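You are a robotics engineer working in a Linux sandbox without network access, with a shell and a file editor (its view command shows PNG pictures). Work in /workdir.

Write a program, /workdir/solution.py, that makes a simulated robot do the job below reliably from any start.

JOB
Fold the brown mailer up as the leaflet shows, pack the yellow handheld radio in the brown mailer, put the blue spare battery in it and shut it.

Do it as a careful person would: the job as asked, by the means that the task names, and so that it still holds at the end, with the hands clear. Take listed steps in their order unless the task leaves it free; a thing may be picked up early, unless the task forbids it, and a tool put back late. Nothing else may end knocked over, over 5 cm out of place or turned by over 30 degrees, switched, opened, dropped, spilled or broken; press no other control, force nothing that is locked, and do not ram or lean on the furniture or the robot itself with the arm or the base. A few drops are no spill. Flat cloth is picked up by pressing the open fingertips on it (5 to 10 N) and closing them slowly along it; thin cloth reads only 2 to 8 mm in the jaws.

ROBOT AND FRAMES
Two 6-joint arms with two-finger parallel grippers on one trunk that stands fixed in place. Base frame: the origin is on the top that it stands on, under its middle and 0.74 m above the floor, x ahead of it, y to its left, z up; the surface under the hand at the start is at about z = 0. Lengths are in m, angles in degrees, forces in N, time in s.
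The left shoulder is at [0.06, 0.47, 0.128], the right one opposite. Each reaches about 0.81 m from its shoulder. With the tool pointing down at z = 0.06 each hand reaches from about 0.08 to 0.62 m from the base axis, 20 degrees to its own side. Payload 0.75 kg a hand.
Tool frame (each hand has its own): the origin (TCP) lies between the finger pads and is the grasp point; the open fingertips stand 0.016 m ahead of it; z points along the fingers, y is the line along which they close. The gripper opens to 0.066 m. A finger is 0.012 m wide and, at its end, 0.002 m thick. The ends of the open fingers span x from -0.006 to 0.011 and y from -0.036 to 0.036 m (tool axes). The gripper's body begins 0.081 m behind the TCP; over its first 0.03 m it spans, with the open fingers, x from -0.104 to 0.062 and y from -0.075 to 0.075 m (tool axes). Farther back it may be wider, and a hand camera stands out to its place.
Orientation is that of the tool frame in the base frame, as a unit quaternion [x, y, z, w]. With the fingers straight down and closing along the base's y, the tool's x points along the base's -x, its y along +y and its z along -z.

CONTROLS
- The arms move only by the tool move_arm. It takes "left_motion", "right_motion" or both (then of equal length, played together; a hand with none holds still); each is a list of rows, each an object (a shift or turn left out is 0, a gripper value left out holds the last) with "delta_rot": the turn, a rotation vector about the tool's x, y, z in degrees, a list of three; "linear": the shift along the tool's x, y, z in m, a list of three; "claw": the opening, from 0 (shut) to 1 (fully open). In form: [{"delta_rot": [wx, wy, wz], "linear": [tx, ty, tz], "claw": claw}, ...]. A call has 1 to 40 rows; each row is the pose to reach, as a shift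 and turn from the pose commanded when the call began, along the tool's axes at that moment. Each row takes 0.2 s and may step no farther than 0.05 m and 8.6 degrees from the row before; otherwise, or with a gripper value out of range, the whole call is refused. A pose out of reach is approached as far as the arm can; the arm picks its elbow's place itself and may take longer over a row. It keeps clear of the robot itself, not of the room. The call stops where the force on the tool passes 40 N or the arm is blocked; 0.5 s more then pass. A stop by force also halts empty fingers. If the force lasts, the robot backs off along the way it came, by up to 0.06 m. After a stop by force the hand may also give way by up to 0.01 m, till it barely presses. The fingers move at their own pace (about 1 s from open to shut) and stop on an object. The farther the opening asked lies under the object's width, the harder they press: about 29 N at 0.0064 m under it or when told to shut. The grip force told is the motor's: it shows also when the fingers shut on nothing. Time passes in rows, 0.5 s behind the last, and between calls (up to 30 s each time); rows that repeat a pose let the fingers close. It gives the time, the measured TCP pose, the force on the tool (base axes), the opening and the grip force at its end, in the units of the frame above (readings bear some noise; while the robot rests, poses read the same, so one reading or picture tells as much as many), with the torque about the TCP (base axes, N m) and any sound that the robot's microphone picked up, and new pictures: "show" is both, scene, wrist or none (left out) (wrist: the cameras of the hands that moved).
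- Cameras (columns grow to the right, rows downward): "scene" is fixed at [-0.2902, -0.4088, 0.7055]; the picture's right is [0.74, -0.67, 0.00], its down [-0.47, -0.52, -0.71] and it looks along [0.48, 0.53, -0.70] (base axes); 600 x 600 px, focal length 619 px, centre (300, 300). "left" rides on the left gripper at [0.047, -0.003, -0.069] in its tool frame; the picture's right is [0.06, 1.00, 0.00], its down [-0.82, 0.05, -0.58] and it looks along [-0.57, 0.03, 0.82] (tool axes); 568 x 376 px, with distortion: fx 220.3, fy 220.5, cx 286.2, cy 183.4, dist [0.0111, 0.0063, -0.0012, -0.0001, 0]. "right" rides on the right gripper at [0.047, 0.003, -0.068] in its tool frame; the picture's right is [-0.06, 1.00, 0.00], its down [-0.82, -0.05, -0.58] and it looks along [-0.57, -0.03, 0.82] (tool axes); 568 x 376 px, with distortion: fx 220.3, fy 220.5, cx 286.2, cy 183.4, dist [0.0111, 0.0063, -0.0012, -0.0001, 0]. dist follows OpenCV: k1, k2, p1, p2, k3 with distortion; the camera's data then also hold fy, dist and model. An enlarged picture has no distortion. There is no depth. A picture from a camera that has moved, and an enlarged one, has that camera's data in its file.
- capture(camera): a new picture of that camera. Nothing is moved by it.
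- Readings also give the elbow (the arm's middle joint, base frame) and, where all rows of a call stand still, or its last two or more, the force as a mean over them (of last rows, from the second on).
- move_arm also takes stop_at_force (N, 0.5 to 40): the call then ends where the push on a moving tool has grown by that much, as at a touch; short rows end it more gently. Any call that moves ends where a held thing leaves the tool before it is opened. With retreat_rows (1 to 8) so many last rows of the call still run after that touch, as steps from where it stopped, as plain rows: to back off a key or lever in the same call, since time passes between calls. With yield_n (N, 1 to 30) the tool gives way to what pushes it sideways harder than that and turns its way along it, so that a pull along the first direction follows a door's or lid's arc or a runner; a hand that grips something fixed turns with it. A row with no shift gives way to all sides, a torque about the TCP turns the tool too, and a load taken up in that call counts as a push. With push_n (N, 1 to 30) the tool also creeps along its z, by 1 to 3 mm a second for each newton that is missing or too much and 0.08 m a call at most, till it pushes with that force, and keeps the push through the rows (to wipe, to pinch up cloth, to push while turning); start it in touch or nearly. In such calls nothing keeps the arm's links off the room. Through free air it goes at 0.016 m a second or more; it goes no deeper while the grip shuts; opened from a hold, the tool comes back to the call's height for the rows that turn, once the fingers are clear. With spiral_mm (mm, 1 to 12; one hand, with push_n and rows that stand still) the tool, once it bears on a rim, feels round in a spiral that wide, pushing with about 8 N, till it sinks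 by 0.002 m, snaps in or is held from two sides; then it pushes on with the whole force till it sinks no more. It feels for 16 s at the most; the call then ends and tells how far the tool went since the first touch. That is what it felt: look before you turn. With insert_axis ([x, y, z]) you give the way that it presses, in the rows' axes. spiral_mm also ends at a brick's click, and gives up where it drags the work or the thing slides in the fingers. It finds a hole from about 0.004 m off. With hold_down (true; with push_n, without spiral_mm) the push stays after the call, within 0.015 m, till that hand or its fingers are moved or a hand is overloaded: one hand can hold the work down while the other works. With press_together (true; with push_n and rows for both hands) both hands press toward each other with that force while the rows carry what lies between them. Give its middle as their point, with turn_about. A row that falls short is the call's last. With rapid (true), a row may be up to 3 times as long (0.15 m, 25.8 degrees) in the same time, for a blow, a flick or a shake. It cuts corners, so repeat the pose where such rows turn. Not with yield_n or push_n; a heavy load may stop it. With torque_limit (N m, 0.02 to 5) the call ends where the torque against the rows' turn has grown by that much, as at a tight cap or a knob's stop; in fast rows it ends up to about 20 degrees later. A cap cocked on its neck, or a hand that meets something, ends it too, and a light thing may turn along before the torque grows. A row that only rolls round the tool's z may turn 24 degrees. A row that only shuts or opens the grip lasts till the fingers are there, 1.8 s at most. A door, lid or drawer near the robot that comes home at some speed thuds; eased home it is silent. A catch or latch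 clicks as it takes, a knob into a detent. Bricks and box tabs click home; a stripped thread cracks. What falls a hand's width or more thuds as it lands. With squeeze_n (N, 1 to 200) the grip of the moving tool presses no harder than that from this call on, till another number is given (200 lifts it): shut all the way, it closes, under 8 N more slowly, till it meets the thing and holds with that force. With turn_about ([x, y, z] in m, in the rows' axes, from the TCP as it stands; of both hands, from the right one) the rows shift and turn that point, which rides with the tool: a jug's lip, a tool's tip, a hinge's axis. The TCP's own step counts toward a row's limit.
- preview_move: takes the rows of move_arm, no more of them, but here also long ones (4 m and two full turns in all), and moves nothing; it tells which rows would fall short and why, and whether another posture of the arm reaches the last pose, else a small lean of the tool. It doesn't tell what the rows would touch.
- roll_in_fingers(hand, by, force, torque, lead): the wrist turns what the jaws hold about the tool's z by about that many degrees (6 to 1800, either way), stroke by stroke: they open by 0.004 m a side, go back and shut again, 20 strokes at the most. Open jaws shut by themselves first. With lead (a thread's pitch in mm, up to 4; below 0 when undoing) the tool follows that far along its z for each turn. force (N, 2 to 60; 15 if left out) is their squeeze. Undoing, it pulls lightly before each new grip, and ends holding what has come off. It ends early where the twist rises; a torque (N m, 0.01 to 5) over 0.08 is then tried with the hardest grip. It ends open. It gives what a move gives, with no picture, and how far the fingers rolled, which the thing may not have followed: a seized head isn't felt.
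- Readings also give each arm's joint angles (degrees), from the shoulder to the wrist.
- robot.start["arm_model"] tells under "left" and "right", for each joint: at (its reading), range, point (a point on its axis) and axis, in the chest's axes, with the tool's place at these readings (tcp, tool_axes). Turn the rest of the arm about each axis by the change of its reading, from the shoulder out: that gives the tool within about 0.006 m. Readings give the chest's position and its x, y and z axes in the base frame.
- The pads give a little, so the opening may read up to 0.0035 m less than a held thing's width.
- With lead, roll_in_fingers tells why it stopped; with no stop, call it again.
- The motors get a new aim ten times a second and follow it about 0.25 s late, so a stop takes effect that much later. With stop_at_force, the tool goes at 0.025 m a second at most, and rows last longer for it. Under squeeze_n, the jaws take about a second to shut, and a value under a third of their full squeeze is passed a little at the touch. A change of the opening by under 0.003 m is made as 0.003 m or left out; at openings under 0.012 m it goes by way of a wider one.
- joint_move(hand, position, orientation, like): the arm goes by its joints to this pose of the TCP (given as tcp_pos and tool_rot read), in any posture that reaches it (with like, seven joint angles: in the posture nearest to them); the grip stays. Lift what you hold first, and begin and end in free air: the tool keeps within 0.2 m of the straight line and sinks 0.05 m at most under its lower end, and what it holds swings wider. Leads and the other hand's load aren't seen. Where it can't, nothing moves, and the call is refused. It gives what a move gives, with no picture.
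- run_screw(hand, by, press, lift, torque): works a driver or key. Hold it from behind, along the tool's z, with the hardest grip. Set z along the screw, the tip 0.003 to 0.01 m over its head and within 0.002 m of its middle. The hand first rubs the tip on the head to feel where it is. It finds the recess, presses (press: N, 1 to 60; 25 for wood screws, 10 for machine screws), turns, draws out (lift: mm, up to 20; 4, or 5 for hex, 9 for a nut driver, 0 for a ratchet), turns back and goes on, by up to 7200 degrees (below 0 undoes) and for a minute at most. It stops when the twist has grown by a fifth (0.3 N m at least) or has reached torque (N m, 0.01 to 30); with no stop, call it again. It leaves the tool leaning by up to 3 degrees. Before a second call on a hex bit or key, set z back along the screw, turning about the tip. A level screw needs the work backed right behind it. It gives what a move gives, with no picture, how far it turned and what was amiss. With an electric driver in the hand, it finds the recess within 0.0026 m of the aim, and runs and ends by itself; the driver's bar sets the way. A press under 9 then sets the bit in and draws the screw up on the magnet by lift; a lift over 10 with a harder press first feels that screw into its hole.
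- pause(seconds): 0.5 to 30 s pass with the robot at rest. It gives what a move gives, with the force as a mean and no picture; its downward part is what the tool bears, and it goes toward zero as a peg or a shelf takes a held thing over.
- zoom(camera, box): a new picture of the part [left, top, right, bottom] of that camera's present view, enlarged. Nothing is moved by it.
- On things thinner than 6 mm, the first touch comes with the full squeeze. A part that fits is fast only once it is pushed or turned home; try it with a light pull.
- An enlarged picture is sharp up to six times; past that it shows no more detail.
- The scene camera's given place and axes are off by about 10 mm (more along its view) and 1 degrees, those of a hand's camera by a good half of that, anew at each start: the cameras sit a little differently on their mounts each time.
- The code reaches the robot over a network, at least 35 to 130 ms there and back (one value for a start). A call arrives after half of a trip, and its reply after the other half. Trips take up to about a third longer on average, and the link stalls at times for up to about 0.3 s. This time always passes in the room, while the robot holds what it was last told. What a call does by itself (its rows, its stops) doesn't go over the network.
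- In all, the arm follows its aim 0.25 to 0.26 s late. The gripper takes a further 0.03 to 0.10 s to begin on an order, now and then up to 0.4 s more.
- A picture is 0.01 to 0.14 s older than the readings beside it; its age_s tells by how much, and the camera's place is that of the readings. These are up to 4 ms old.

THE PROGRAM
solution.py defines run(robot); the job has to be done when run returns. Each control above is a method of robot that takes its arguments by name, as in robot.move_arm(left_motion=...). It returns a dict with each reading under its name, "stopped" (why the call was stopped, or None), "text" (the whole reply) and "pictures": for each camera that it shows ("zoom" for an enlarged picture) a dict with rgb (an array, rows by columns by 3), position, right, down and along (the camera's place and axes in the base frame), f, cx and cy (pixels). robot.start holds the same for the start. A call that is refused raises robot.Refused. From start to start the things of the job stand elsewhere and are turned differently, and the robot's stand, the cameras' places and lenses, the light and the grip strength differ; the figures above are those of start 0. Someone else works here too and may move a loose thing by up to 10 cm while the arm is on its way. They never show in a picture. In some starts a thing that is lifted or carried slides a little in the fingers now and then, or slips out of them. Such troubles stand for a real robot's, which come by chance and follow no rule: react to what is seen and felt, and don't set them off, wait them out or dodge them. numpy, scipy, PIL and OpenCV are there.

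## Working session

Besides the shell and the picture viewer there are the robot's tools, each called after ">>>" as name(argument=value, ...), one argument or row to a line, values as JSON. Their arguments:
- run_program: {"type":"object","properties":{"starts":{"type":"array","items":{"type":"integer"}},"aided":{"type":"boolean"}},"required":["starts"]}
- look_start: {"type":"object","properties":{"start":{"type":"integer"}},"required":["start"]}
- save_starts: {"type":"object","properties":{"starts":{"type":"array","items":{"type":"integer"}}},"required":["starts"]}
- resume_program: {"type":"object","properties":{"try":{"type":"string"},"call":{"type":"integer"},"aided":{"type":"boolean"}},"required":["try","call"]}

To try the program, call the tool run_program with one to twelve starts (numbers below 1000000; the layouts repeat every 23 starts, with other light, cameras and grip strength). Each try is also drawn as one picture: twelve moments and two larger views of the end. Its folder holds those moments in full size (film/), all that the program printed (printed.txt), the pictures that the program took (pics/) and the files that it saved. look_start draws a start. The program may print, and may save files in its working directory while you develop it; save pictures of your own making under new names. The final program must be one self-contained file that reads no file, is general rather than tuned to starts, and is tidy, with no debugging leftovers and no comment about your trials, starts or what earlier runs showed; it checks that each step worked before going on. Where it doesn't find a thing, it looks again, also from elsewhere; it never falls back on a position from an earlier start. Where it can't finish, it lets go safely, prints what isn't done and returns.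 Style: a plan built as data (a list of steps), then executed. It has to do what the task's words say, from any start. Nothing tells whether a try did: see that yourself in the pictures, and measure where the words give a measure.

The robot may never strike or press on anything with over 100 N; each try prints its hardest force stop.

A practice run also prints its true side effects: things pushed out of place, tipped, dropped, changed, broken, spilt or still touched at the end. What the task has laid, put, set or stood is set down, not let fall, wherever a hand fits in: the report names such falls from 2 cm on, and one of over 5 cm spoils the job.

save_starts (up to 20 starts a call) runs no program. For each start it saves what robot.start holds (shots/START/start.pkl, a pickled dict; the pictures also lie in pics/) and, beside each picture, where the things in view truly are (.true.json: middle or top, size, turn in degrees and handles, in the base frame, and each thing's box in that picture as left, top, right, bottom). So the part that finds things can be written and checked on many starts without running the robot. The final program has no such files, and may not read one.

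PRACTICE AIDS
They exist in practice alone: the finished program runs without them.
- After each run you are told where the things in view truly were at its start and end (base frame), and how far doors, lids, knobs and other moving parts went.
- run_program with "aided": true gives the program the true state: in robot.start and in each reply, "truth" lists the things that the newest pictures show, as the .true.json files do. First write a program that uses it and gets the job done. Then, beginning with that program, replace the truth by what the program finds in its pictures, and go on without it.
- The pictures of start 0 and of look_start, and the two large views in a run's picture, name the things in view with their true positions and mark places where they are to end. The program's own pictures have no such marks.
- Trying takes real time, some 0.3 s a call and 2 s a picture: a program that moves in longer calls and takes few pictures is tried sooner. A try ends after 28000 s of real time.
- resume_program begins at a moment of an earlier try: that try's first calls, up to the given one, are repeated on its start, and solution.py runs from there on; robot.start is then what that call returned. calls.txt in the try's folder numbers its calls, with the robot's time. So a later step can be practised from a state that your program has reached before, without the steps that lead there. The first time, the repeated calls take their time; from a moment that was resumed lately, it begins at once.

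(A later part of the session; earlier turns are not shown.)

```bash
        self.rig.move({hand: [finger(0, spare=10)] + sweep}, speed=70, rest=1)
        self.rig.call("pause", seconds=3)
        mailer[name] = 90
        self.rig.move({hand: [finger(angle) for angle in (135, 110, 75)] + [finger(75).back(80)]}, speed=120, rest=1)

    def pinch_ear(self, hand, back, angle, claw=0.0, force=(0, 0, 0), deep=False):
        """The fingers on both faces of the back ear on this hand's side, slanting away from the lid's wing."""
        side = SIDE[hand]
        hinge = Hinge(HALF_U, side * EAR_V, 0)
        up, way = hinge.turned(back, EX), side * cos(angle) * EY + sin(angle) * hinge.push(back, 1)
        radius, out, slant = (24, 30, 12) if deep else (34, 34, np.interp(angle, (10, 90), (36, 0)))
        return self.grip(hinge.at(back, radius) + out * way, -cos(slant) * up - sin(slant) * way, way, claw, force)

    def fold_back_ear(self, hand, place):
        """Take the back ear between the fingers and turn it in."""
        mailer, rig, name = self.mailer, self.rig, f"{hand} back ear"
        self.bring(OTHER[hand], place)
        self.take(hand, name, lambda: self.pinch_ear(hand, mailer["back"], mailer[name]), 0.45)
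        angles = np.linspace(max(0, mailer[name]), 90, 6)
        mailer[name] = 90
        rig.move({hand: [self.pinch_ear(hand, 74 + angle / 9, angle, 0.09) for angle in angles]})
        mailer[name] = 155
        rig.move({hand: [self.pinch_ear(hand, 85, angle) for angle in (90, 90, 110, 130, 145, 158)]}, rest=1)
        rig.call("pause", seconds=4)
        mailer[name] = 90
        rig.move({hand: [self.pinch_ear(hand, back, angle) for back, angle in ((85, 135), (82, 112), (76, 90))]})
        self.release(hand)

    # Side walls, each of outer wall, spine and inner wall

    def note_side(self, hand, folds):
        for name, angle in zip(("outer", "spine", "inner"), folds):
            self.mailer[f"{hand} {name}"] = angle

    def side_spot(self, side, folds, radius, off):
        """A point by the inner side wall at these three folds, and the side's crease."""
        hinge, (outer, spine, inner) = Hinge(0, side * HALF_V, side * 90), np.cumsum(folds)
        along = WALL * hinge.turned(outer, hinge.out) + SPINE * hinge.turned(spine, hinge.out)
        return along + hinge.at(inner, radius, off), hinge

    def pinch_side(self, hand, height, claw=0.0, weight=0.0):
        side = SIDE[hand]
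        return self.tip((0, side * (HALF_V - SPINE / 2), height), side * 90, 0, 0, -side, claw, 0, -weight * EZ)

    def hold_side(self, hand):
        """Pinch a finished side wall."""
        self.take(hand, f"{hand} outer", lambda: self.pinch_side(hand, 35), thickness=SPINE + CARD)
        self.rig.move({hand: [self.pinch_side(hand, 35, 0, 8)]}, rest=1)

    def lift_side(self, hand, place):
        """Crease the inner wall so that it stays off the table, get under its edge, and lift the whole side by it."""
        side, other, mailer, rig = SIDE[hand], OTHER[hand], self.mailer, self.rig

        def finger(outer, inner, force=0.0, beyond=0.0):
            spot, hinge = self.side_spot(side, (outer, (inner - outer) / 2, (inner - outer) / 2), INNER + beyond, 1.5)
            way = self.tip(spot, side * 90, 20, 0, -side, 1, 1, hinge.turned((outer + inner) / 2, force * (EZ / 3 - hinge.out)))
            return way.back(-10).but(force=way.force)

        if self.fast:
            self.hold_side(other)
            self.slide(other, place)
            self.retire(hand)
            self.look()
        else:
            if not self.near(place, 8, 4):
                self.bring(hand, place)
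            self.retire(*HANDS)
            self.look()
            self.bear_down(other, self.tip((0, -side * 42, CARD + 0.5), -side * 90, 5, 0, side, force=-13 * EZ))
        begin = max(0, sum(mailer[f"{hand} {name}"] for name in ("outer", "spine", "inner")))
        edge = self.crack(hand, Hinge(0, side * (HALF_V + WALL), side * 90), SPINE + INNER, 12, min(begin, 30), 50, -side)
        rig.move({hand: [edge(50), edge(42, 16), finger(0, 22, 0, 22), finger(0, 11, 0, 12), finger(0, 12, 3)]}, speed=80)
        self.note_side(hand, (70, 22, 8))
        rig.move({hand: [finger(*step) for step in ((8, 32, 4), (22, 48, 4), (38, 65, 4), (54, 82, 3), (70, 100, 3))]},
                 speed=110, rest=1)
        self.note_side(hand, (33, 14, 0))
        rig.move({hand: [finger(55, 78, 0, 12), finger(45, 62, 0, 30), finger(40, 52, 0, 48)]}, speed=150, rest=1)
        if not self.fast:
            self.release(other)

    def roller(self, hand, folds, radius, tilt, gap, force):
        """The inner finger pushing the inner side wall at these folds; the outer one, given a gap, backs the outer wall."""
        side, gape = SIDE[hand], max(0, 110 - tilt - sum(folds))
        spot, hinge = self.side_spot(side, folds, INNER - (INNER - radius) * cos(gape), 2.5 + (INNER - radius) * sin(gape))
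        width = 0 if gap is None else (HALF_V + 1.5 + gap - side * spot[1]) / cos(tilt) - 1
        return self.tip(spot, side * 90, tilt, 0, -side, width / OPENING, -1, hinge.push(sum(folds), force))

    def stand_back(self, hand, back):
        """Hold the back wall at this angle by its folded ear, unless a finished side holds it."""
        if not self.fast:
            self.take(hand, f"{hand} back ear", lambda: self.pinch_ear(hand, self.mailer["back"], 90, deep=True), 0.45)
            self.mailer["back"] = min(back, 90)
            self.rig.move({hand: [self.pinch_ear(hand, back, 90, force=-3 * EZ, deep=True)]}, speed=50, rest=1)

    def roll_side(self, hand):
        """Stand the outer wall up, roll the inner wall over the ears, and stroke it down so that its tabs find their slots."""
        rig, other, out = self.rig, OTHER[hand], self.mailer.R @ (SIDE[hand] * EY)
        if self.fast:
            self.hold_side(other)
        self.stand_back(other, 80)
        path = [self.roller(hand, *step) for step in (
            ((30, 2, 10), 36, 22, None, 1.5), ((45, 4, 13), 34, 25, None, 1.5), ((62, 7, 18), 27, 28, None, 1.5),
            ((78, 10, 23), 19, 30, None, 2), ((91, 12, 28), 13, 30, None, 2))]
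        rig.move({hand: [path[0].back(0).but(35 * out + 30 * EZ), path[0].back(0).but(22 * out)]}, speed=150)
        self.note_side(hand, (91, 12, 28))
        rig.move({hand: path}, speed=70)
        self.stand_back(other, 91)
        for steps in ([((91, 25, 34), 13, 30, 9, 8)], [((91, 45, 36), 15, 30, 6, 9)], [((91, 62, 37), 19, 28, 4, 8)],
                      [((91, 80, 36), 30, 22, 3, 5), ((90, 88, 48), 44, 14, 3, 4)],
                      [((90, 90, 61), 57, 6, 2, 2), ((90, 90, 70), 59, 0, 2, 2)]):
            self.note_side(hand, steps[-1][0])
            rig.move({hand: [self.roller(hand, *step) for step in steps]}, speed=70, rest=1)
        rig.move({hand: [self.pinch_side(hand, 10)]}, speed=30, rest=5)
        if self.arms[hand].width > SPINE + CARD + 3:
            raise Failed(f"the {hand} inner wall is not down")
        rig.move({hand: [self.pinch_side(hand, z, 0, weight) for z, weight in ((10, 0), (10, 0), (8, 10), (5, 17))]},
                 speed=30, rest=1, squeeze_n=10)
        self.note_side(hand, (90, 85, 95))
        rig.move({hand: [self.pinch_side(hand, z, claw) for z, claw in ((5, 0), (5, 0.4), (95, 0.4))]}, speed=150, squeeze_n=200)
        self.retire(other)

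    def lock_side(self, hand):
        """Roll a side over, then press on top of the doubled wall till its two tabs have clicked home."""
        side, rig = SIDE[hand], self.rig
        top = lambda z, weight=0: self.tip((0, side * (HALF_V - 5), z), 180, 0, 0, -side, 0.8, 0, -weight * EZ)
        clicks = rig.clicks
        self.roll_side(hand)
        rig.swing({hand: [top(95), top(78)]})
        rig.settle([hand])
        for weight in (16, 22):
            rig.move({hand: [top(69), top(69, weight)]}, speed=40, rest=4)
            if rig.clicks >= clicks + 2:
                break
        rig.move({hand: [top(69), top(95)]}, speed=150)
        self.retire(hand)

    def locked(self, hand):
        """Whether this side stands by itself; it then holds the walls and its ears square."""
        panels = [f"{hand} {name}" for name in ("outer", "spine", "inner", "front ear", "back ear")]
        if not self.folded({panels[0]: 80, panels[1]: 0, panels[2]: 0}):
            return False
        for name in panels + ["front", "back"]:
            self.mailer["lid"] += (self.mailer[name] - 90) * (name == "back")
            self.mailer[name] = 90
            self.fast.add(name)
        return True
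E
cat > src/60_shut.py <<'E'


# ---------------------------------------------------------------- the lid

class Closer(Folder):
    """The moves that fold the lid's flaps and shut it."""

    TUCK_GRIPS = {"left": (35, 20), "right": (54, 38)}

    def lid_spot(self, rise, along, v=0.0, tuck=0.0, radius=0.0, off=0.0):
        """A point along the lid and, at this fold of the tuck flap, along the flap and off its outer face."""
        way = lambda angle: vec(cos(angle), 0, sin(angle))
        hinge = Hinge(HALF_U, v, 0).at(self.mailer["back"], WALL)
        return hinge + along * way(rise) + radius * way(rise + tuck) + off * way(rise + tuck - 90)

    def note_lid(self, rise, tuck):
        self.mailer["lid"], self.mailer["tuck"] = rise - self.mailer["back"], tuck

    def pinch_tuck(self, hand, rise, tuck=0.0, weight=0.0, grip=None):
        """The fingers on both faces of the tuck flap, reaching in over its corner and pushing toward the lid's hinge."""
        side, (v, slant) = SIDE[hand], grip or self.TUCK_GRIPS[hand]
        force = -weight * vec(cos(rise), 0, sin(rise))
        return self.tip(self.lid_spot(rise, LID, side * v, tuck, 22), 180, rise + tuck - 90, -side * slant, -side, 0, 0, force)

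    def stand_lid(self, hand, place):
        """Hold the lid upright by its tuck flap with this hand, and free the other."""
        mailer, other = self.mailer, OTHER[hand]
        if self.arms[hand].held == "tuck":
            return
        if hand == "left":
            self.stand_lid("right", place)
        else:
            self.bring("left", place, 30)
            self.retire("right")
        self.take(hand, "tuck", lambda: self.pinch_tuck(hand, mailer.rise, mailer["tuck"]), 0.7)
        paths = {hand: [self.pinch_tuck(hand, rise) for rise in np.linspace(mailer.rise, 88, 4)] + [self.pinch_tuck(hand, 88, 0, 8)]}
        if self.arms[other].held == "tuck":
            paths[other] = [self.pinch_tuck(other, 88)]
        self.note_lid(88, 0)
        self.rig.move(paths, rest=1)
        self.release(other)

    def fold_wing(self, hand, place):
        """Sweep the wing on this hand's side in."""
        side, name, mailer = SIDE[hand], f"{hand} wing", self.mailer

        def finger(angle, force=0.0, spare=0):
            inward = vec(-sin(mailer.rise), 0, cos(mailer.rise))
            way, normal = side * cos(angle) * EY + sin(angle) * inward, side * sin(angle) * EY - cos(angle) * inward
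            off, tilt = np.interp(angle, (0, 45, 90, 160), (12, 12, 7, 6)), np.interp(angle, (0, 90, 150), (-8, 0, 16))
            spot = self.lid_spot(mailer.rise, 58, side * WING_V) + 41 * way + (off + spare) * normal
            return self.tip(spot, 180, tilt, -side * 30, -side, force=-force * normal)

        self.stand_lid(OTHER[hand], place)
        first = finger(0, spare=12)
        self.rig.swing({hand: [finger(60, spare=40).back(50), first.back(60)]})
        mailer[name] = 160
        self.rig.move({hand: [first] + [finger(angle, 2) for angle in np.linspace(8, 160, 8)]}, speed=80, rest=1)
        self.rig.call("pause", seconds=3)
        mailer[name] = 92
        self.rig.move({hand: [finger(angle) for angle in (135, 110, 75)] + [finger(75).back(60)]}, speed=120, rest=1)

    def fold_tuck(self, place):
        """Lay the lid back while the pinched tuck flap stays upright."""
        rig, middle = self.rig, (14, 13)
        self.stand_lid("left", place)
        self.hold_front("right", 15, 14)
        first, second = self.pinch_tuck("left", 88), self.pinch_tuck("left", 70, grip=middle)
        self.note_lid(70, 0)
        rig.move({"left": [first, first.but(claw=0.2), second.but(claw=0.2), second]}, rest=2)
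        for steps in (((52, 25), (35, 55), (24, 85), (20, 108)), ((30, 85), (42, 58))):
            self.note_lid(*steps[-1])
            rig.move({"left": [self.pinch_tuck("left", *step, grip=middle) for step in steps]}, rest=3)
        self.release("left")
        self.note_lid(57, 44)
        self.retire("left")

    def set_box(self, place):
        """Turn the box so that the right hand is before it and the left hand behind it."""
        self.hold_front("right", 15, 14)
        self.rig.swing({"left": [self.aside("left")]})
        self.slide("right", place)
        self.retire(*HANDS)

    def push_tuck(self, rise, tuck, tilt, claw, force=0.0, way=None, spare=0.0):
        """The front finger on the outer face of the tuck flap, pushing square to it or in the given direction."""
        way = rise + tuck + 90 if way is None else way
        spot = self.lid_spot(rise, LID, 0, tuck, 34, 2.5 + spare)
        return self.tip(spot, 180, tilt, 0, -1, claw, 1, force * vec(cos(way), 0, sin(way)))

    def tip_lid(self):
        """Bring the lid forward over the box by bearing down on its tuck flap with the left hand."""
        mailer, rig = self.mailer, self.rig
        rise, tuck = mailer.rise, mailer["tuck"]
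        first = self.push_tuck(rise, tuck, -18, 0, spare=12)
        rig.swing({"left": [first.back(50).but(20 * EZ), first.back(35)], "right": [self.aside("right")]})
        steps = [(rise, tuck, -18, 0, 1)] + [step for step in (
            (62, 56, -18, 0, 2), (75, 64, -15, 0, 3), (95, 70, -15, 0, 3.5), (115, 70, -15, 0, 3.5), (132, 66, -15, 0, 3.5))
            if step[0] > rise]
        self.note_lid(132, 66)
        rig.move({"left": [first] + [self.push_tuck(*step) for step in steps]}, speed=80, rest=1)
        self.note_lid(97, 55)
        last = self.push_tuck(95, 40, -25, 0)
        rig.move({"left": [self.push_tuck(115, 55, -15, 0), last, last.but(mailer.R @ vec(50, 0, 30))]}, speed=150)
        self.retire(*HANDS)

    def shut_lid(self):
        """With the left hand behind the box, curl the tuck flap in with one finger and press the lid home with the other."""
        mailer, rig = self.mailer, self.rig
        rise, tuck, behind = mailer.rise, mailer["tuck"], mailer.R @ EX
        stop = self.tip((HALF_U + 3, 0, 48), 180, -38)
        first = self.push_tuck(rise, tuck, 10, 0.68, spare=10)
        rig.swing({"left": [stop.but(20 * behind).back(110), stop.but(20 * behind).back(20)]})
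        rig.swing({"right": [first.back(60).but(mailer.R @ vec(-60, 0, 0)), first.back(25)]})
        rig.move({"left": [stop.but(8 * behind), stop], "right": [first]}, speed=60, rest=1)
        steps = [(rise, tuck, 10, 1)] + [(max(rise, least), *rest) for least, *rest in (
            (116, 64, 14, 3), (127, 82, 18, 5), (132, 100, 22, 7), (138, 116, 24, 8), (147, 118, 24, 8), (156, 112, 24, 8))]
        ways = [self.push_tuck(rise, tuck, tilt, 0.68, force, rise + 175) for rise, tuck, tilt, force in steps]
        self.note_lid(156, 112)
        rig.move({"right": ways, "left": [stop.but(force=-0.6 * max(0, way.force @ behind) * behind) for way in ways]},
                 speed=50, rest=1)
        ways = [self.tip(self.lid_spot(rise, 62, off=2), 180, tilt, 0, -1, 1, -1, -weight * EZ)
                for rise, tilt, weight in ((159, 18, 5), (170, 8, 8), (180, 0, 10), (180, 0, 16))]
        self.note_lid(180, 90)
        rig.move({"right": ways, "left": [stop]}, speed=50, rest=3)
        self.leave(HANDS, 60)
        self.retire(*HANDS)
E
cat > src/70_pack.py <<'E'


# ---------------------------------------------------------------- packing

class Packer(Closer):
    """The moves that lay things in the box with the right hand, each on the one before."""

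    LOOKOUTS = ((150, -240), (250, -200), (120, -130), (60, -300), (260, -340))

    def __init__(self, robot):
        super().__init__(robot)
        self.stack = {}                 # the things in the box and their places, from the floor up
        self.source = None              # the way point at which the load was picked up
        self.stilt = 0.0                # how far the fingertips are above the load's underside
        self.ahead = 1                  # 1 if the load's head points the way of the camera, else -1

    def astride(self, place, z, claw=None, weight=0.0):
        """The fingertips at this height on both sides of a thing, the camera at its end away from the left arm."""
        camera = place[2] % 180 - 180
        return Way(vec(*place[:2], z + TIP), axes(-EZ, heading(camera - 90)), claw, -weight * EZ)

    def over_box(self, u, v, z, claw=None, weight=0.0):
        return self.astride(np.r_[self.mailer.at(u, v, 0)[:2], self.mailer.place[2] - 90], z, claw, weight)

    def level(self):
        return CARD + sum(item.size[2] for item in self.stack)

    def sight(self, item, way, reach):
        """The place of a thing and the height that it lies on, as seen from a way point, or None."""
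        self.rig.swing({"right": [way]}, rest=2)
        view = self.view("right")
        place = item.find(view, BOARD, way.p, reach)
        if place is None:
            return None
        floor = 0.0 if item.on_table(view, place) else BOARD
        place = item.find(view, floor, place, 15)
        return None if place is None else (place, floor)

    def seek(self, item):
        """Look for a thing from one place after another, then close in on it till it lies still under the hand."""
        for spot in self.LOOKOUTS:
            seen = self.sight(item, self.astride((*spot, -90), 230, 1), 190)
            for height in (120, 55, 55, 55):
                if seen is None:
                    break
                before, floor = seen
                seen = self.sight(item, self.astride(before, floor + height, 1), 120)
                if seen and height < 100 and np.hypot(*(seen[0] - before)[:2]) < 8:
                    return seen
        raise Failed(f"the {item.name} is nowhere to be seen")

    def pick(self, item):
        rig, arm = self.rig, self.arms["right"]
        place, floor = self.seek(item)
        z = floor + item.size[2] - 12
        rig.move({"right": [self.astride(place, z + 22, 1)]}, rest=1)
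        rig.settle(["right"])
        rig.move({"right": [self.astride(place, z, 1), self.astride(place, z, 0.5)]}, speed=50, rest=3)
        self.pinched("right", item.name, item.size[1])
        self.source, self.stilt = arm.goal, arm.point(arm.goal.at)[2] - floor
        self.ahead = np.sign(heading(place[2]) @ arm.goal.R[:, 0])
        rig.move({"right": [self.astride(place, 85 + self.stilt)]}, speed=150)

    def set_down(self, way, weight=3):
        """Lower the load on to what is under it and open the fingers just enough."""
        rig, arm = self.rig, self.arms["right"]
        rig.move({"right": [way.but(8 * EZ), way.but(force=-weight * EZ)]}, speed=50, rest=2)
        if arm.miss()[2] > 10:
            raise Failed(f"the {arm.held} has met something on its way down")
        opened = way.but(claw=(arm.width + 6) / OPENING)
        arm.hold()
        rig.move({"right": [opened, opened, opened.but(40 * EZ)]})

    def pack(self, item):
        rig, mailer = self.rig, self.mailer
        rig.swing({"left": [self.aside("left")]})
        if not self.arms["right"].held:
            self.pick(item)
        v = self.ahead * item.head / 2
        for place in self.stack.values():
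            v = mailer.local(vec(*place[:2], 0))[1]
        rig.move({"right": [self.over_box(u, v, self.stilt + z) for u, z in ((-110, 85), (-8, 85), (0, 72))]}, speed=150, rest=1)
        rig.settle(["right"])
        self.set_down(self.over_box(0, v, self.level() + self.stilt))

    def packed(self, item):
        """Whether a thing is seen lying in the box, clear of where the lid's flaps go in."""
        mailer, rig = self.mailer, self.rig
        if self.arms["right"].held:
            return False
        rig.move({"right": [self.over_box(-15, 0, 115, 1)]}, speed=150, rest=2)
        place = item.find(self.view("right"), self.level(), mailer.place, 70)
        rig.move({"right": [self.over_box(-110, 0, 130)]}, speed=200)
        if place is None:
            return False
        length, width = item.size[:2] / 2
        corners = item.laid(place, 0, np.array([(a, b) for a in (-length, length + item.head) for b in (-width, width)]))
        if any(abs(u) > HALF_U - 8 or abs(v) > WING_V - 2 for u, v, _ in map(mailer.local, corners)):
            return False
        self.stack[item] = place
        return True

    def finish(self):
        """Put back what is still held and bring both hands clear."""
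        self.withdraw()
        if self.arms["right"].held:
            self.rig.swing({"right": [self.source.but(60 * EZ)]})
            self.set_down(self.source)
        self.rig.swing({hand: [self.aside(hand)] for hand in HANDS}, rest=1)
E
cat > src/80_plan.py <<'E'


# ---------------------------------------------------------------- the plan

# Where the mailer is slid for each stage, so that both hands reach their parts of it: x, y and turn of its floor.
FOR_FRONT, FOR_BACK = vec(155, 145, -42), vec(165, 180, -15)
FOR_FIRST_EAR, FOR_EARS = vec(215, 138, 0), vec(220, 128, -15)
FOR_RIGHT_SIDE, FOR_LEFT_SIDE = vec(220, 138, -10), vec(225, 15, 12)
FOR_FLAPS, FOR_PACKING = vec(185, 0, 0), vec(200, 5, 70)

# Each step names a method of Packer with its arguments, and another that tells whether it has worked.
Step = namedtuple("Step", "name action check")
PLAN = [
    Step("find the blank", ("calibrate",), ("calibrated",)),
    Step("lay the blank ready", ("drag", FOR_FRONT), ("placed", FOR_FRONT)),
    Step("raise the front wall", ("raise_front",), ("folded", {"front": 74})),
    Step("lift the lid", ("lift_lid", FOR_FRONT), ("folded", {"lid": 24})),
    Step("raise the back wall", ("raise_back", FOR_BACK), ("folded", {"back": 60})),
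    Step("fold the right front ear in", ("fold_front_ear", "right", FOR_FIRST_EAR), ("folded", {"right front ear": 74})),
    Step("fold the right back ear in", ("fold_back_ear", "right", FOR_EARS), ("folded", {"right back ear": 74})),
    Step("fold the left front ear in", ("fold_front_ear", "left", FOR_EARS), ("folded", {"left front ear": 74})),
    Step("fold the left back ear in", ("fold_back_ear", "left", FOR_EARS), ("folded", {"left back ear": 74})),
    Step("lift the right side", ("lift_side", "right", FOR_RIGHT_SIDE), ("folded", {"right outer": 20, "right spine": -20})),
    Step("roll the right side over and lock it", ("lock_side", "right"), ("locked", "right")),
    Step("lift the left side", ("lift_side", "left", FOR_LEFT_SIDE), ("folded", {"left outer": 20, "left spine": -20})),
    Step("roll the left side over and lock it", ("lock_side", "left"), ("locked", "left")),
    Step("fold the left wing in", ("fold_wing", "left", FOR_FLAPS), ("folded", {"left wing": 78})),
    Step("fold the right wing in", ("fold_wing", "right", FOR_FLAPS), ("folded", {"right wing": 78})),
    Step("fold the tuck flap", ("fold_tuck", FOR_FLAPS), ("folded", {"tuck": 28})),
    Step("turn the box for packing", ("set_box", FOR_PACKING), ("placed", FOR_PACKING)),
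    Step("pack the radio", ("pack", RADIO), ("packed", RADIO)),
    Step("put the spare battery in", ("pack", BATTERY), ("packed", BATTERY)),
    Step("bring the lid over", ("tip_lid",), ("folded", {"lid": -5, "tuck": 0})),
    Step("shut the mailer", ("shut_lid",), ("folded", {"lid": 84, "tuck": 0})),
]
ATTEMPTS = 4


def carry_out(packer, step):
    """Try a step till its check holds. After a failure the hands are got clear and the mailer is looked at afresh."""
    do = lambda method, *arguments: getattr(packer, method)(*arguments)
    for attempt in range(ATTEMPTS):
        try:
            if attempt:
                packer.recover()
                if do(*step.check):
                    return True
            do(*step.action)
            if do(*step.check):
                return True
            raise Failed("it is not seen to have worked")
        except Failed as failure:
            print(f"Trouble with the step '{step.name}': {failure}.")
    return False


def run(robot):
    packer, left = Packer(robot), list(PLAN)
    while left and carry_out(packer, left[0]):
        left.pop(0)
    try:
        packer.finish()
    except Failed as failure:
        print(f"The hands could not be brought clear: {failure}.")
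    print("Not done: " + "; ".join(step.name for step in left) + "." if left else "The mailer is folded, packed and shut.")
E
python3 - <<'E'
s=open('/workdir/src/35_items.py').read()
s+='LOADS = (RADIO.name, BATTERY.name)\n'
s=s.replace("if self.score < 0.3:","if self.score < 0.22:")
open('/workdir/src/35_items.py','w').write(s)
E
cat > dev/devtools.py <<'E'

# ---- development only
import pickle, base64, zlib, time, builtins, inspect, sys
np.set_printoptions(precision=0,suppress=True,linewidth=250)
_LOG=[None]; DRY=False
def log(*a):
    if DRY or 'NOLOG' in globals(): return builtins.print(*a)
    if _LOG[0] is None: _LOG[0]=open('log.txt','a',buffering=1)
    builtins.print(*a,file=_LOG[0])
def print(*a):
    log('##',*a)
    if not DRY: builtins.print(*a)
class Dev:
    n=0; t=0; T={}; cell=None; pics=0; looks=[]; last={}; reply=None
_call=Rig.call
def _devcall(self,control,**a):
    r=_call(self,control,**a); Dev.n+=1; Dev.t=r.get('time_s',Dev.t)
    if 'left_tcp_pos' in r: Dev.reply=r
    if control=='capture': Dev.pics+=1
    for t in r.get('truth',[]) or []:
        t['n']=Dev.n; Dev.T[t['name'].replace('brown mailer ','')]=t
    extra=[l[:150] for l in r['text'].split('\n') if l and not l.startswith(('time_s','left_','right_','chest','left joints','right joints','stops so far'))]
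    if extra and control in('move_arm','joint_move'): log('   !!',Dev.n,extra)
    return r
Rig.call=_devcall
def short(k): return k.replace('left ','L').replace('right ','R').replace(' wall','').replace(' flap','').replace('lid wing','wing').replace('back ear','be').replace('front ear','fe').replace('wall ','').replace('spine','top')
def truth(every=False):
    o=[]
    for k,t in sorted(Dev.T.items()):
        if 'now' in t: v=round(t['now']); s=f"{short(k)}={v}"; ch=abs(v-Dev.last.get(k,0))>=2
        elif k in('brown mailer','yellow handheld radio','blue spare battery'):
            v=np.array([*(1e3*np.array(t['centre'])),t['yaw']+90*(k[1]=='r'),t['tilt']]).round(); s=k.split()[-1][:3]+str(v.astype(int).tolist()).replace(' ',''); ch=np.abs(v-Dev.last.get(k,v+9)).max()>=2
        else: continue
        if ch or (every and np.any(v)): o.append(s); Dev.last[k]=v
    return ' '.join(o)
def who(skip=('move','swing','<module>','<lambda>','w','carry_out','look','folded','_look')):
    f=sys._getframe(2); o=[]
    while f and len(o)<2:
        if f.f_code.co_name not in skip: o.append(f.f_code.co_name)
        f=f.f_back
    return '<'.join(o).replace('<run','')
def state(hs):
    c=Dev.cell; o=''
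    for h in hs:
        a=c.arms[h]; F=c.mailer.R.T@np.array(Dev.reply[h+'_contact_force']); i=lambda v:','.join(str(int(round(x))) for x in v)
        o+=f" {h[0]}[{i(c.mailer.local(a.point(a.goal.at)))}]e[{i(c.mailer.R.T@a.miss())}]F[{i(F)}]w{a.width:.0f}"
    return o
def logged(name):
    g=getattr(Rig,name)
    def w(self,paths,*a,**k):
        try: return g(self,paths,*a,**k)
        finally:
            if not DRY and Dev.reply: log(f"{Dev.n} {who()}{'~'*(name=='swing')}{state(paths)} > {truth()}")
    setattr(Rig,name,w)
logged('move'); logged('swing')
_view=Cell.view; VIEWS=[]
def view(self,camera):
    v=_view(self,camera); VIEWS.append((Dev.n,camera,v.lens,v.camera())); return v
Cell.view=view
_fit=fit; _E=[]
def fit(*a,**k): _E[:]=_fit(*a,**k); return list(_E)
_search=Outline.search; _S=['']
def search(self,panels):
    b=self.best; r=_search(self,panels); _S[0]=f" OUTLINE+{self.best-b:.0f}" if r else ''; _S.append(panels); del _S[1:-1]; return r
Outline.search=search
_lk=Cell.look
def _look(self,*panels):
    m=self.mailer; was=m.place.copy(),m.folds.copy(); VIEWS.clear(); _lk(self,*panels); P=_S[-1]
    log(f"{Dev.n} LOOK {who()} {was[0]}->{m.place}",' '.join(f"{short(n)}={m[n]:.0f}" for n in P),'/'.join(f"{e.agreeing().sum()}:{e.expected}" for e in _E)+_S[0],'>',truth())
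    Dev.looks.append(dict(n=Dev.n,who=who(),views=list(VIEWS),was=was,now=(m.place.copy(),m.folds.copy()),panels=P,fast=set(self.fast),truth={k:dict(t) for k,t in Dev.T.items()}))
Cell.look=_look
_find=Item.find
def find(self,view,floor,middle,reach):
    r=_find(self,view,floor,middle,reach); log(f"{Dev.n} FIND {self.name} {floor} {r} {self.score:.2f} > {truth()}")
    Dev.looks.append(dict(n=Dev.n,who='find',views=VIEWS[-1:],args=(self.name,floor,np.array(middle),reach),now=r,truth={k:dict(t) for k,t in Dev.T.items()})); return r
Item.find=find
def flat(o):
    if isinstance(o,Item): return '@item:'+o.name
    if type(o).__module__==Rig.__module__: return ('@obj',type(o).__name__,flat(o.__dict__))
    if isinstance(o,dict): return {flat(k):flat(v) for k,v in o.items()}
    if isinstance(o,list): return [flat(v) for v in o]
    return o
def unflat(o):
    if isinstance(o,str) and o.startswith('@item:'): return globals()[o[6:].upper()]
    if isinstance(o,tuple) and len(o)==3 and isinstance(o[0],str) and o[0]=='@obj':
        x=object.__new__(globals()[o[1]]); x.__dict__.update(unflat(o[2])); return x
    if isinstance(o,dict): return {unflat(k):unflat(v) for k,v in o.items()}
    if isinstance(o,list): return [unflat(v) for v in o]
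    return o
def checkpoint(index,obj):
    rig=obj.rig; rb=rig.robot; rig.robot=None
    open(f'ck_{index}.pkl','wb').write(pickle.dumps((Dev.n,flat(obj),index))); rig.robot=rb
_co=carry_out
def carry_out(c,step):
    i=[s.name for s in PLAN].index(step.name)
    if not DRY: checkpoint(i,c)
    log(f"== {i} {step.name} call {Dev.n} t {Dev.t:.0f} > {truth(True) if i in(5,9,13,17) else ''}")
    if i>=STOP: return False
    r=_co(c,step)
    if i==0: log('calib',c.mailer.place,'/'.join(f"{e.agreeing().sum()}:{e.expected}" for e in _E),*[a.zero.round(1).tolist() for a in c.arms.values()])
    return r
def restore(robot):
    n,o,*i=pickle.loads(zlib.decompress(base64.b64decode(STATE))); o=unflat(o); o.rig.robot=robot; o.arms=o.rig.arms; Dev.n=n; Dev.cell=o
    return o,(i or [0])[0]
_P=Packer; STOP=99
def run(robot):
    if STATE: c,i=restore(robot)
    else: c,i=_P(robot),0
    Dev.cell=c; left=PLAN[i:]
    try:
        while left and carry_out(c,left[0]): left.pop(0)
        if not DRY: log('== end call',Dev.n,'t',Dev.t,truth(True))
        if STOP==99: c.finish()
        print('LEFT',len(left))
    finally:
        if not DRY: pickle.dump(Dev.looks,open('looks.pkl','wb'))
E
cat > dev/build.py <<'E'
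#!/usr/bin/env python3
"""build.py [final] [exp.py] [checkpoint.pkl] [stop=N]"""
import sys,glob,base64,zlib,pickle
src=''.join(open(f).read() for f in sorted(glob.glob('/workdir/src/[0-8]*.py')))
A=sys.argv[1:]
if 'final' not in A:
    src+=open('/workdir/dev/devtools.py').read()+'\nSTATE=None\n'
    for a in A:
        if a.endswith('.pkl'):
            raw=open(a,'rb').read(); print('resume: try',a.split('/')[-2],'call',pickle.loads(raw)[0])
            src+='\nSTATE=%r\n'%base64.b64encode(zlib.compress(raw)).decode()
        if a.startswith('stop='): src+='\nSTOP=%s\n'%a[5:]
        if a.endswith('.py'): src+=open(a).read()
compile(src,'solution.py','exec')
open('/workdir/solution.py','w').write(src)
E
python3 - <<'E'
s=open('/workdir/dev/dry.py').read()
head=s[:s.index("LOG={h:[]")]
head=head.replace("if h in HELD and NAMES[OWN[ii[j]]] in HELD[h]: continue","if k=='finger' and self.arms[h].held and (NAMES[OWN[ii[j]]]==self.arms[h].held or self.arms[h].held=='floor'): continue").replace("m=CELL[0].mailer","m=Dev.cell.mailer")
head=head.replace("who=[f.function for f in inspect.stack()[1:5] if f.function not in('move','swing','<module>','<lambda>','w','_t','_f','_l','_k','_s','_e')][:2]","who=[f.function for f in inspect.stack()[1:7] if f.function not in('move','swing','<module>','<lambda>','w','carry_out')][:2]")
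head=head.replace("a.width=66*a.goal.claw","a.width=66*a.goal.claw")
head+='''LOG={h:[] for h in HANDS}; _af=Arm.aim_for
def af(self,way,q): LOG[self.name].append(q); return _af(self,way,q)
Arm.aim_for=af; _res=restore
def restore(r):
    c,i=_res(r)
    if 'fast' not in c.__dict__:
        c.__class__=Packer; c.fast=set(); c.stack={}; i=1
        for a in c.arms.values(): a.hold()
    return c,i
def _dfind(s,view,floor,middle,reach):
    s.score=1
    if reach==70: return np.r_[Dev.cell.mailer.at(0,16,0)[:2],-20]
    return vec(136,-223,-86) if s is RADIO else vec(60,-221,-90)
Item.find=_dfind; Item.on_table=lambda *a:False; Rig.settle=lambda *a,**k:None
def _pin(self,hand,thing,thickness=CARD): self.arms[hand].hold(thing,1); self.arms[hand].width=thickness
def _dlook(self,*p):
    if not self.arms['left'].held and not self.arms['right'].held and not self.fast and self.mailer['front']>83: self.mailer['front']=82
Cell.pinched=_pin; Rig.play=play; Cell.view=lambda *a,**k:None; Cell.look=_dlook; DRY=True
run(Mock()); print('time',round(Dev.t))
'''
open('/workdir/dev/dry.py','w').write(head)
E
python3 dev/build.py runs/038_start14/ck_calib.pkl && python3 dev/dry.py
```

```text
resume: try 038_start14 call 29
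== 1 lay the blank ready call 29 t 0 > 
== 2 raise the front wall call 29 t 9 > 
##   24s scoop_front raise_front 15 {l.jstep: 17}
##   32s lean_front raise_front 13 {hands: 14, l.table: 9, l.rail/back: 6}
== 3 lift the lid call 30 t 38 > 
== 4 raise the back wall call 30 t 49 > 
##   54s release raise_back 8 {l.finger/front: 2}
##   63s hold_lid raise_back 14 {r.leaflet: 11, r.mount/tuck: 6, r.cam/Rwing: 7, r.finger/lid: -1, r.finger/Rwing: -1, r.finger/tuck: -1}
##   65s steer_back raise_back 11 {r.mount/tuck: 5, r.cam/Rwing: 6, r.finger/Rwing: -1, r.finger/tuck: -1, l.rail/lid: 3}
##   67s steer_back raise_back 4 {r.mount/tuck: 6, r.cam/Rwing: 7, r.finger/Rwing: -1, r.finger/tuck: -1}
##   69s release take 6 {r.mount/tuck: 6, r.cam/Rwing: 7, r.finger/Rwing: -1, r.finger/tuck: -1}
##   70s take hold_front 4 {r.mount/tuck: 6, r.cam/Rwing: 7, r.finger/Rwing: -1, r.finger/tuck: -1}
##   71s take hold_front 2 {r.mount/tuck: 6, r.cam/Rwing: 7, r.finger/Rwing: -1, r.finger/tuck: -1}
##   74s take hold_front 12 {r.mount/tuck: 6, r.cam/Rwing: 7, r.finger/Rwing: -1, r.finger/tuck: -1}
##   75s lean_front hold_front 2 {r.mount/tuck: 6, r.cam/Rwing: 7, r.finger/Rwing: -1, r.finger/tuck: -1}
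##   78s steer_back raise_back 11 {r.mount/tuck: 0, r.cam/Rwing: 3, r.finger/Rwing: -1, r.finger/tuck: -1}
##   85s steer_back raise_back 7 {r.mount/tuck: 6, r.finger/Rwing: -1, r.finger/tuck: -1, r.cam/Rwing: 7}
##   87s release raise_back 8 {r.mount/tuck: 6, r.cam/Rwing: 7, r.finger/lid: -1, r.finger/Rwing: -1, r.finger/tuck: -1}
== 5 fold the right front ear in call 31 t 89 > 
##   90s slide bring 6 {l.finger/Lfe: 2}
##   98s fold_front_ear 18 {r.finger/Rfe: -1}
##   103s fold_front_ear 8 {r.finger/Rfe: 0}
== 6 fold the right back ear in call 32 t 103 > 
##   111s take fold_back_ear 11 {r.finger/Rbe: -1}
##   115s fold_back_ear 16 {r.jstep: 19}
##   127s release fold_back_ear 8 {r.finger/Rbe: 0}
== 7 fold the left front ear in call 33 t 127 > 
##   130s release retire 8 {l.finger/front: 2}
##   146s fold_front_ear 18 {l.finger/Lfe: -1}
##   151s fold_front_ear 8 {l.finger/Lfe: 1}
== 8 fold the left back ear in call 34 t 151 > 
##   157s take fold_back_ear 11 {l.finger/Lbe: -1}
##   173s release fold_back_ear 8 {l.finger/Lbe: 0}
== 9 lift the right side call 35 t 173 > 
##   177s release retire 8 {r.finger/front: 2}
== 10 roll the right side over and lock it call 35 t 198 > 
##   206s take stand_back 11 {l.finger/Lbe: -1}
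##   220s roll_side lock_side 4 {r.finger/Router: 2, r.finger/Rinner: 2, r.finger/Rtop: 2}
##   222s roll_side lock_side 8 {r.finger/Router: 0, r.finger/Rinner: 0, r.finger/Rtop: 0, r.cam/lid: 7, r.cam/Rwing: 7, r.finger/Rfe: -1, r.finger/Rbe: -1}
##   224s roll_side lock_side 6 {r.cam/lid: 3, r.cam/Rwing: 3, r.finger/Rfe: -1, r.finger/Router: 2, r.finger/Rbe: -1, r.finger/Rinner: -1, r.finger/Rtop: 0}
##   226s roll_side lock_side 7 {r.cam/lid: 3, r.cam/Rwing: 3, r.finger/Rfe: -1, r.finger/Router: 0, r.finger/Rbe: -1, r.finger/Rinner: -1, r.finger/Rtop: 0}
##   228s release retire 8 {l.finger/Lbe: -1}
== 11 lift the left side call 35 t 240 > 
##   246s take hold_side 12 {r.finger/Router: -1, r.finger/Rinner: -1, r.finger/Rtop: 0, r.finger/Rfe: 0, r.finger/Rbe: 0}
##   247s hold_side lift_side 2 {r.finger/Rfe: 0, r.finger/Rinner: 2, r.finger/Rbe: 0, r.finger/Rtop: 0}
##   249s slide lift_side 10 {r.finger/Rinner: -1, r.finger/Rtop: 0, r.finger/Rfe: 0, r.finger/Rbe: 0}
##   251s retire lift_side 4 {r.finger/Rfe: 0, r.finger/Rinner: 2, r.finger/Rbe: 0, r.finger/Rtop: 0}
##   253s approach crack 8 {r.finger/Rfe: 0, r.finger/Rinner: 2, r.finger/Rbe: 0, r.finger/Rtop: 0}
##   255s crack lift_side 7 {r.finger/Rfe: 0, r.finger/Rinner: 2, r.finger/Rbe: 0, r.finger/Rtop: 0}
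##   257s crack lift_side 6 {r.finger/Rfe: 0, r.finger/Rinner: 2, r.finger/Rbe: 0, r.finger/Rtop: 0}
##   259s lift_side 8 {r.finger/Rfe: 0, r.finger/Rinner: 2, r.finger/Rbe: 0, r.finger/Rtop: 0}
##   262s lift_side 11 {r.finger/Rfe: 0, r.finger/Rinner: 2, r.finger/Rbe: 0, r.finger/Rtop: 0}
##   263s lift_side 6 {r.finger/Rfe: 0, r.finger/Rinner: 2, r.finger/Rbe: 0, r.finger/Rtop: 0}
== 12 roll the left side over and lock it call 35 t 263 > 
##   264s hold_side roll_side 2 {r.finger/Rfe: 0, r.finger/Rinner: 2, r.finger/Rbe: 0, r.finger/Rtop: 0}
##   267s roll_side lock_side 9 {r.finger/Rfe: 0, r.finger/Rinner: 2, r.finger/Rbe: 0, r.finger/Rtop: 0}
##   270s roll_side lock_side 13 {r.finger/Rfe: 0, r.finger/Rinner: 2, r.finger/Rbe: 0, r.finger/Rtop: 0}
##   271s roll_side lock_side 4 {r.finger/Rfe: 0, r.finger/Rinner: 2, r.finger/Rbe: 0, r.finger/Rtop: 0}
##   272s roll_side lock_side 2 {r.finger/Rfe: 0, r.finger/Rinner: 2, r.finger/Rbe: 0, r.finger/Rtop: 0}
##   273s roll_side lock_side 2 {r.finger/Rfe: 0, r.finger/Rinner: 2, r.finger/Rbe: 0, r.finger/Rtop: 0}
##   275s roll_side lock_side 4 {r.finger/Rfe: 0, r.finger/Rinner: 2, r.finger/Rbe: 0, r.finger/Rtop: 0}
##   276s roll_side lock_side 4 {r.finger/Rfe: 0, r.finger/Rinner: 2, r.finger/Rbe: 0, r.finger/Rtop: 0, l.finger/Linner: 2, l.finger/Louter: 2, l.finger/Ltop: 2}
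##   278s roll_side lock_side 8 {l.finger/Linner: 0, l.finger/Louter: 0, l.finger/Ltop: 0, r.finger/Rfe: 0, r.finger/Rinner: 2, r.finger/Rbe: 0, r.finger/Rtop: 0, l.cam/Lwing: 7, l.cam/lid: 7, l.finger/Lfe: -1, l.finger/Lbe: -1}
##   280s roll_side lock_side 6 {l.cam/Lwing: 3, l.cam/lid: 3, l.finger/Lfe: -1, l.finger/Louter: 2, l.finger/Lbe: -1, l.finger/Linner: -1, l.finger/Ltop: 0, r.finger/Rfe: 0, r.finger/Rinner: 2, r.finger/Rbe: 0, r.finger/Rtop: 0}
##   282s roll_side lock_side 7 {l.cam/Lwing: 3, l.cam/lid: 3, l.finger/Lfe: -1, l.finger/Louter: 0, l.finger/Lbe: -1, l.finger/Linner: -1, l.finger/Ltop: 0, r.finger/Rfe: 0, r.finger/Rinner: 2, r.finger/Rbe: 0, r.finger/Rtop: 0}
##   284s release retire 8 {r.finger/Rfe: 0, r.finger/Rinner: -1, r.finger/Rbe: 0, r.finger/Router: -1, r.finger/Rtop: 0}
== 13 fold the left wing in call 35 t 296 > 
##   311s take stand_lid 13 {r.finger/tuck: -1}
##   316s release stand_lid 8 {l.finger/front: 2}
##   322s fold_wing 18 {l.rail/tuck: 7, l.finger/Lwing: 0}
== 14 fold the right wing in call 36 t 327 > 
##   333s take stand_lid 13 {hands: 7, l.finger/tuck: -1}
##   335s stand_lid fold_wing 6 {hands: 8}
##   337s release stand_lid 8 {hands: 8, r.finger/tuck: -1}
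##   343s fold_wing 18 {r.rail/tuck: 7, r.finger/Rwing: 0}
== 15 fold the tuck flap call 37 t 348 > 
##   360s fold_tuck 13 {l.cam/tuck: 2}
##   364s release fold_tuck 8 {l.finger/tuck: -1}
== 16 turn the box for packing call 37 t 366 > 
##   373s release retire 8 {r.finger/front: 2}
== 17 pack the radio call 37 t 375 > 
##   393s set_down pack 10 {r.rail/lid: 5}
##   394s set_down pack 4 {r.rail/lid: 5}
== 18 put the spare battery in call 37 t 397 > 
== 19 bring the lid over call 37 t 418 > 
== 20 shut the mailer call 37 t 429 > 
## LEFT 0
## time 453
```

```bash
cd /workdir && python3 dev/build.py
```

```text
(no output)
```

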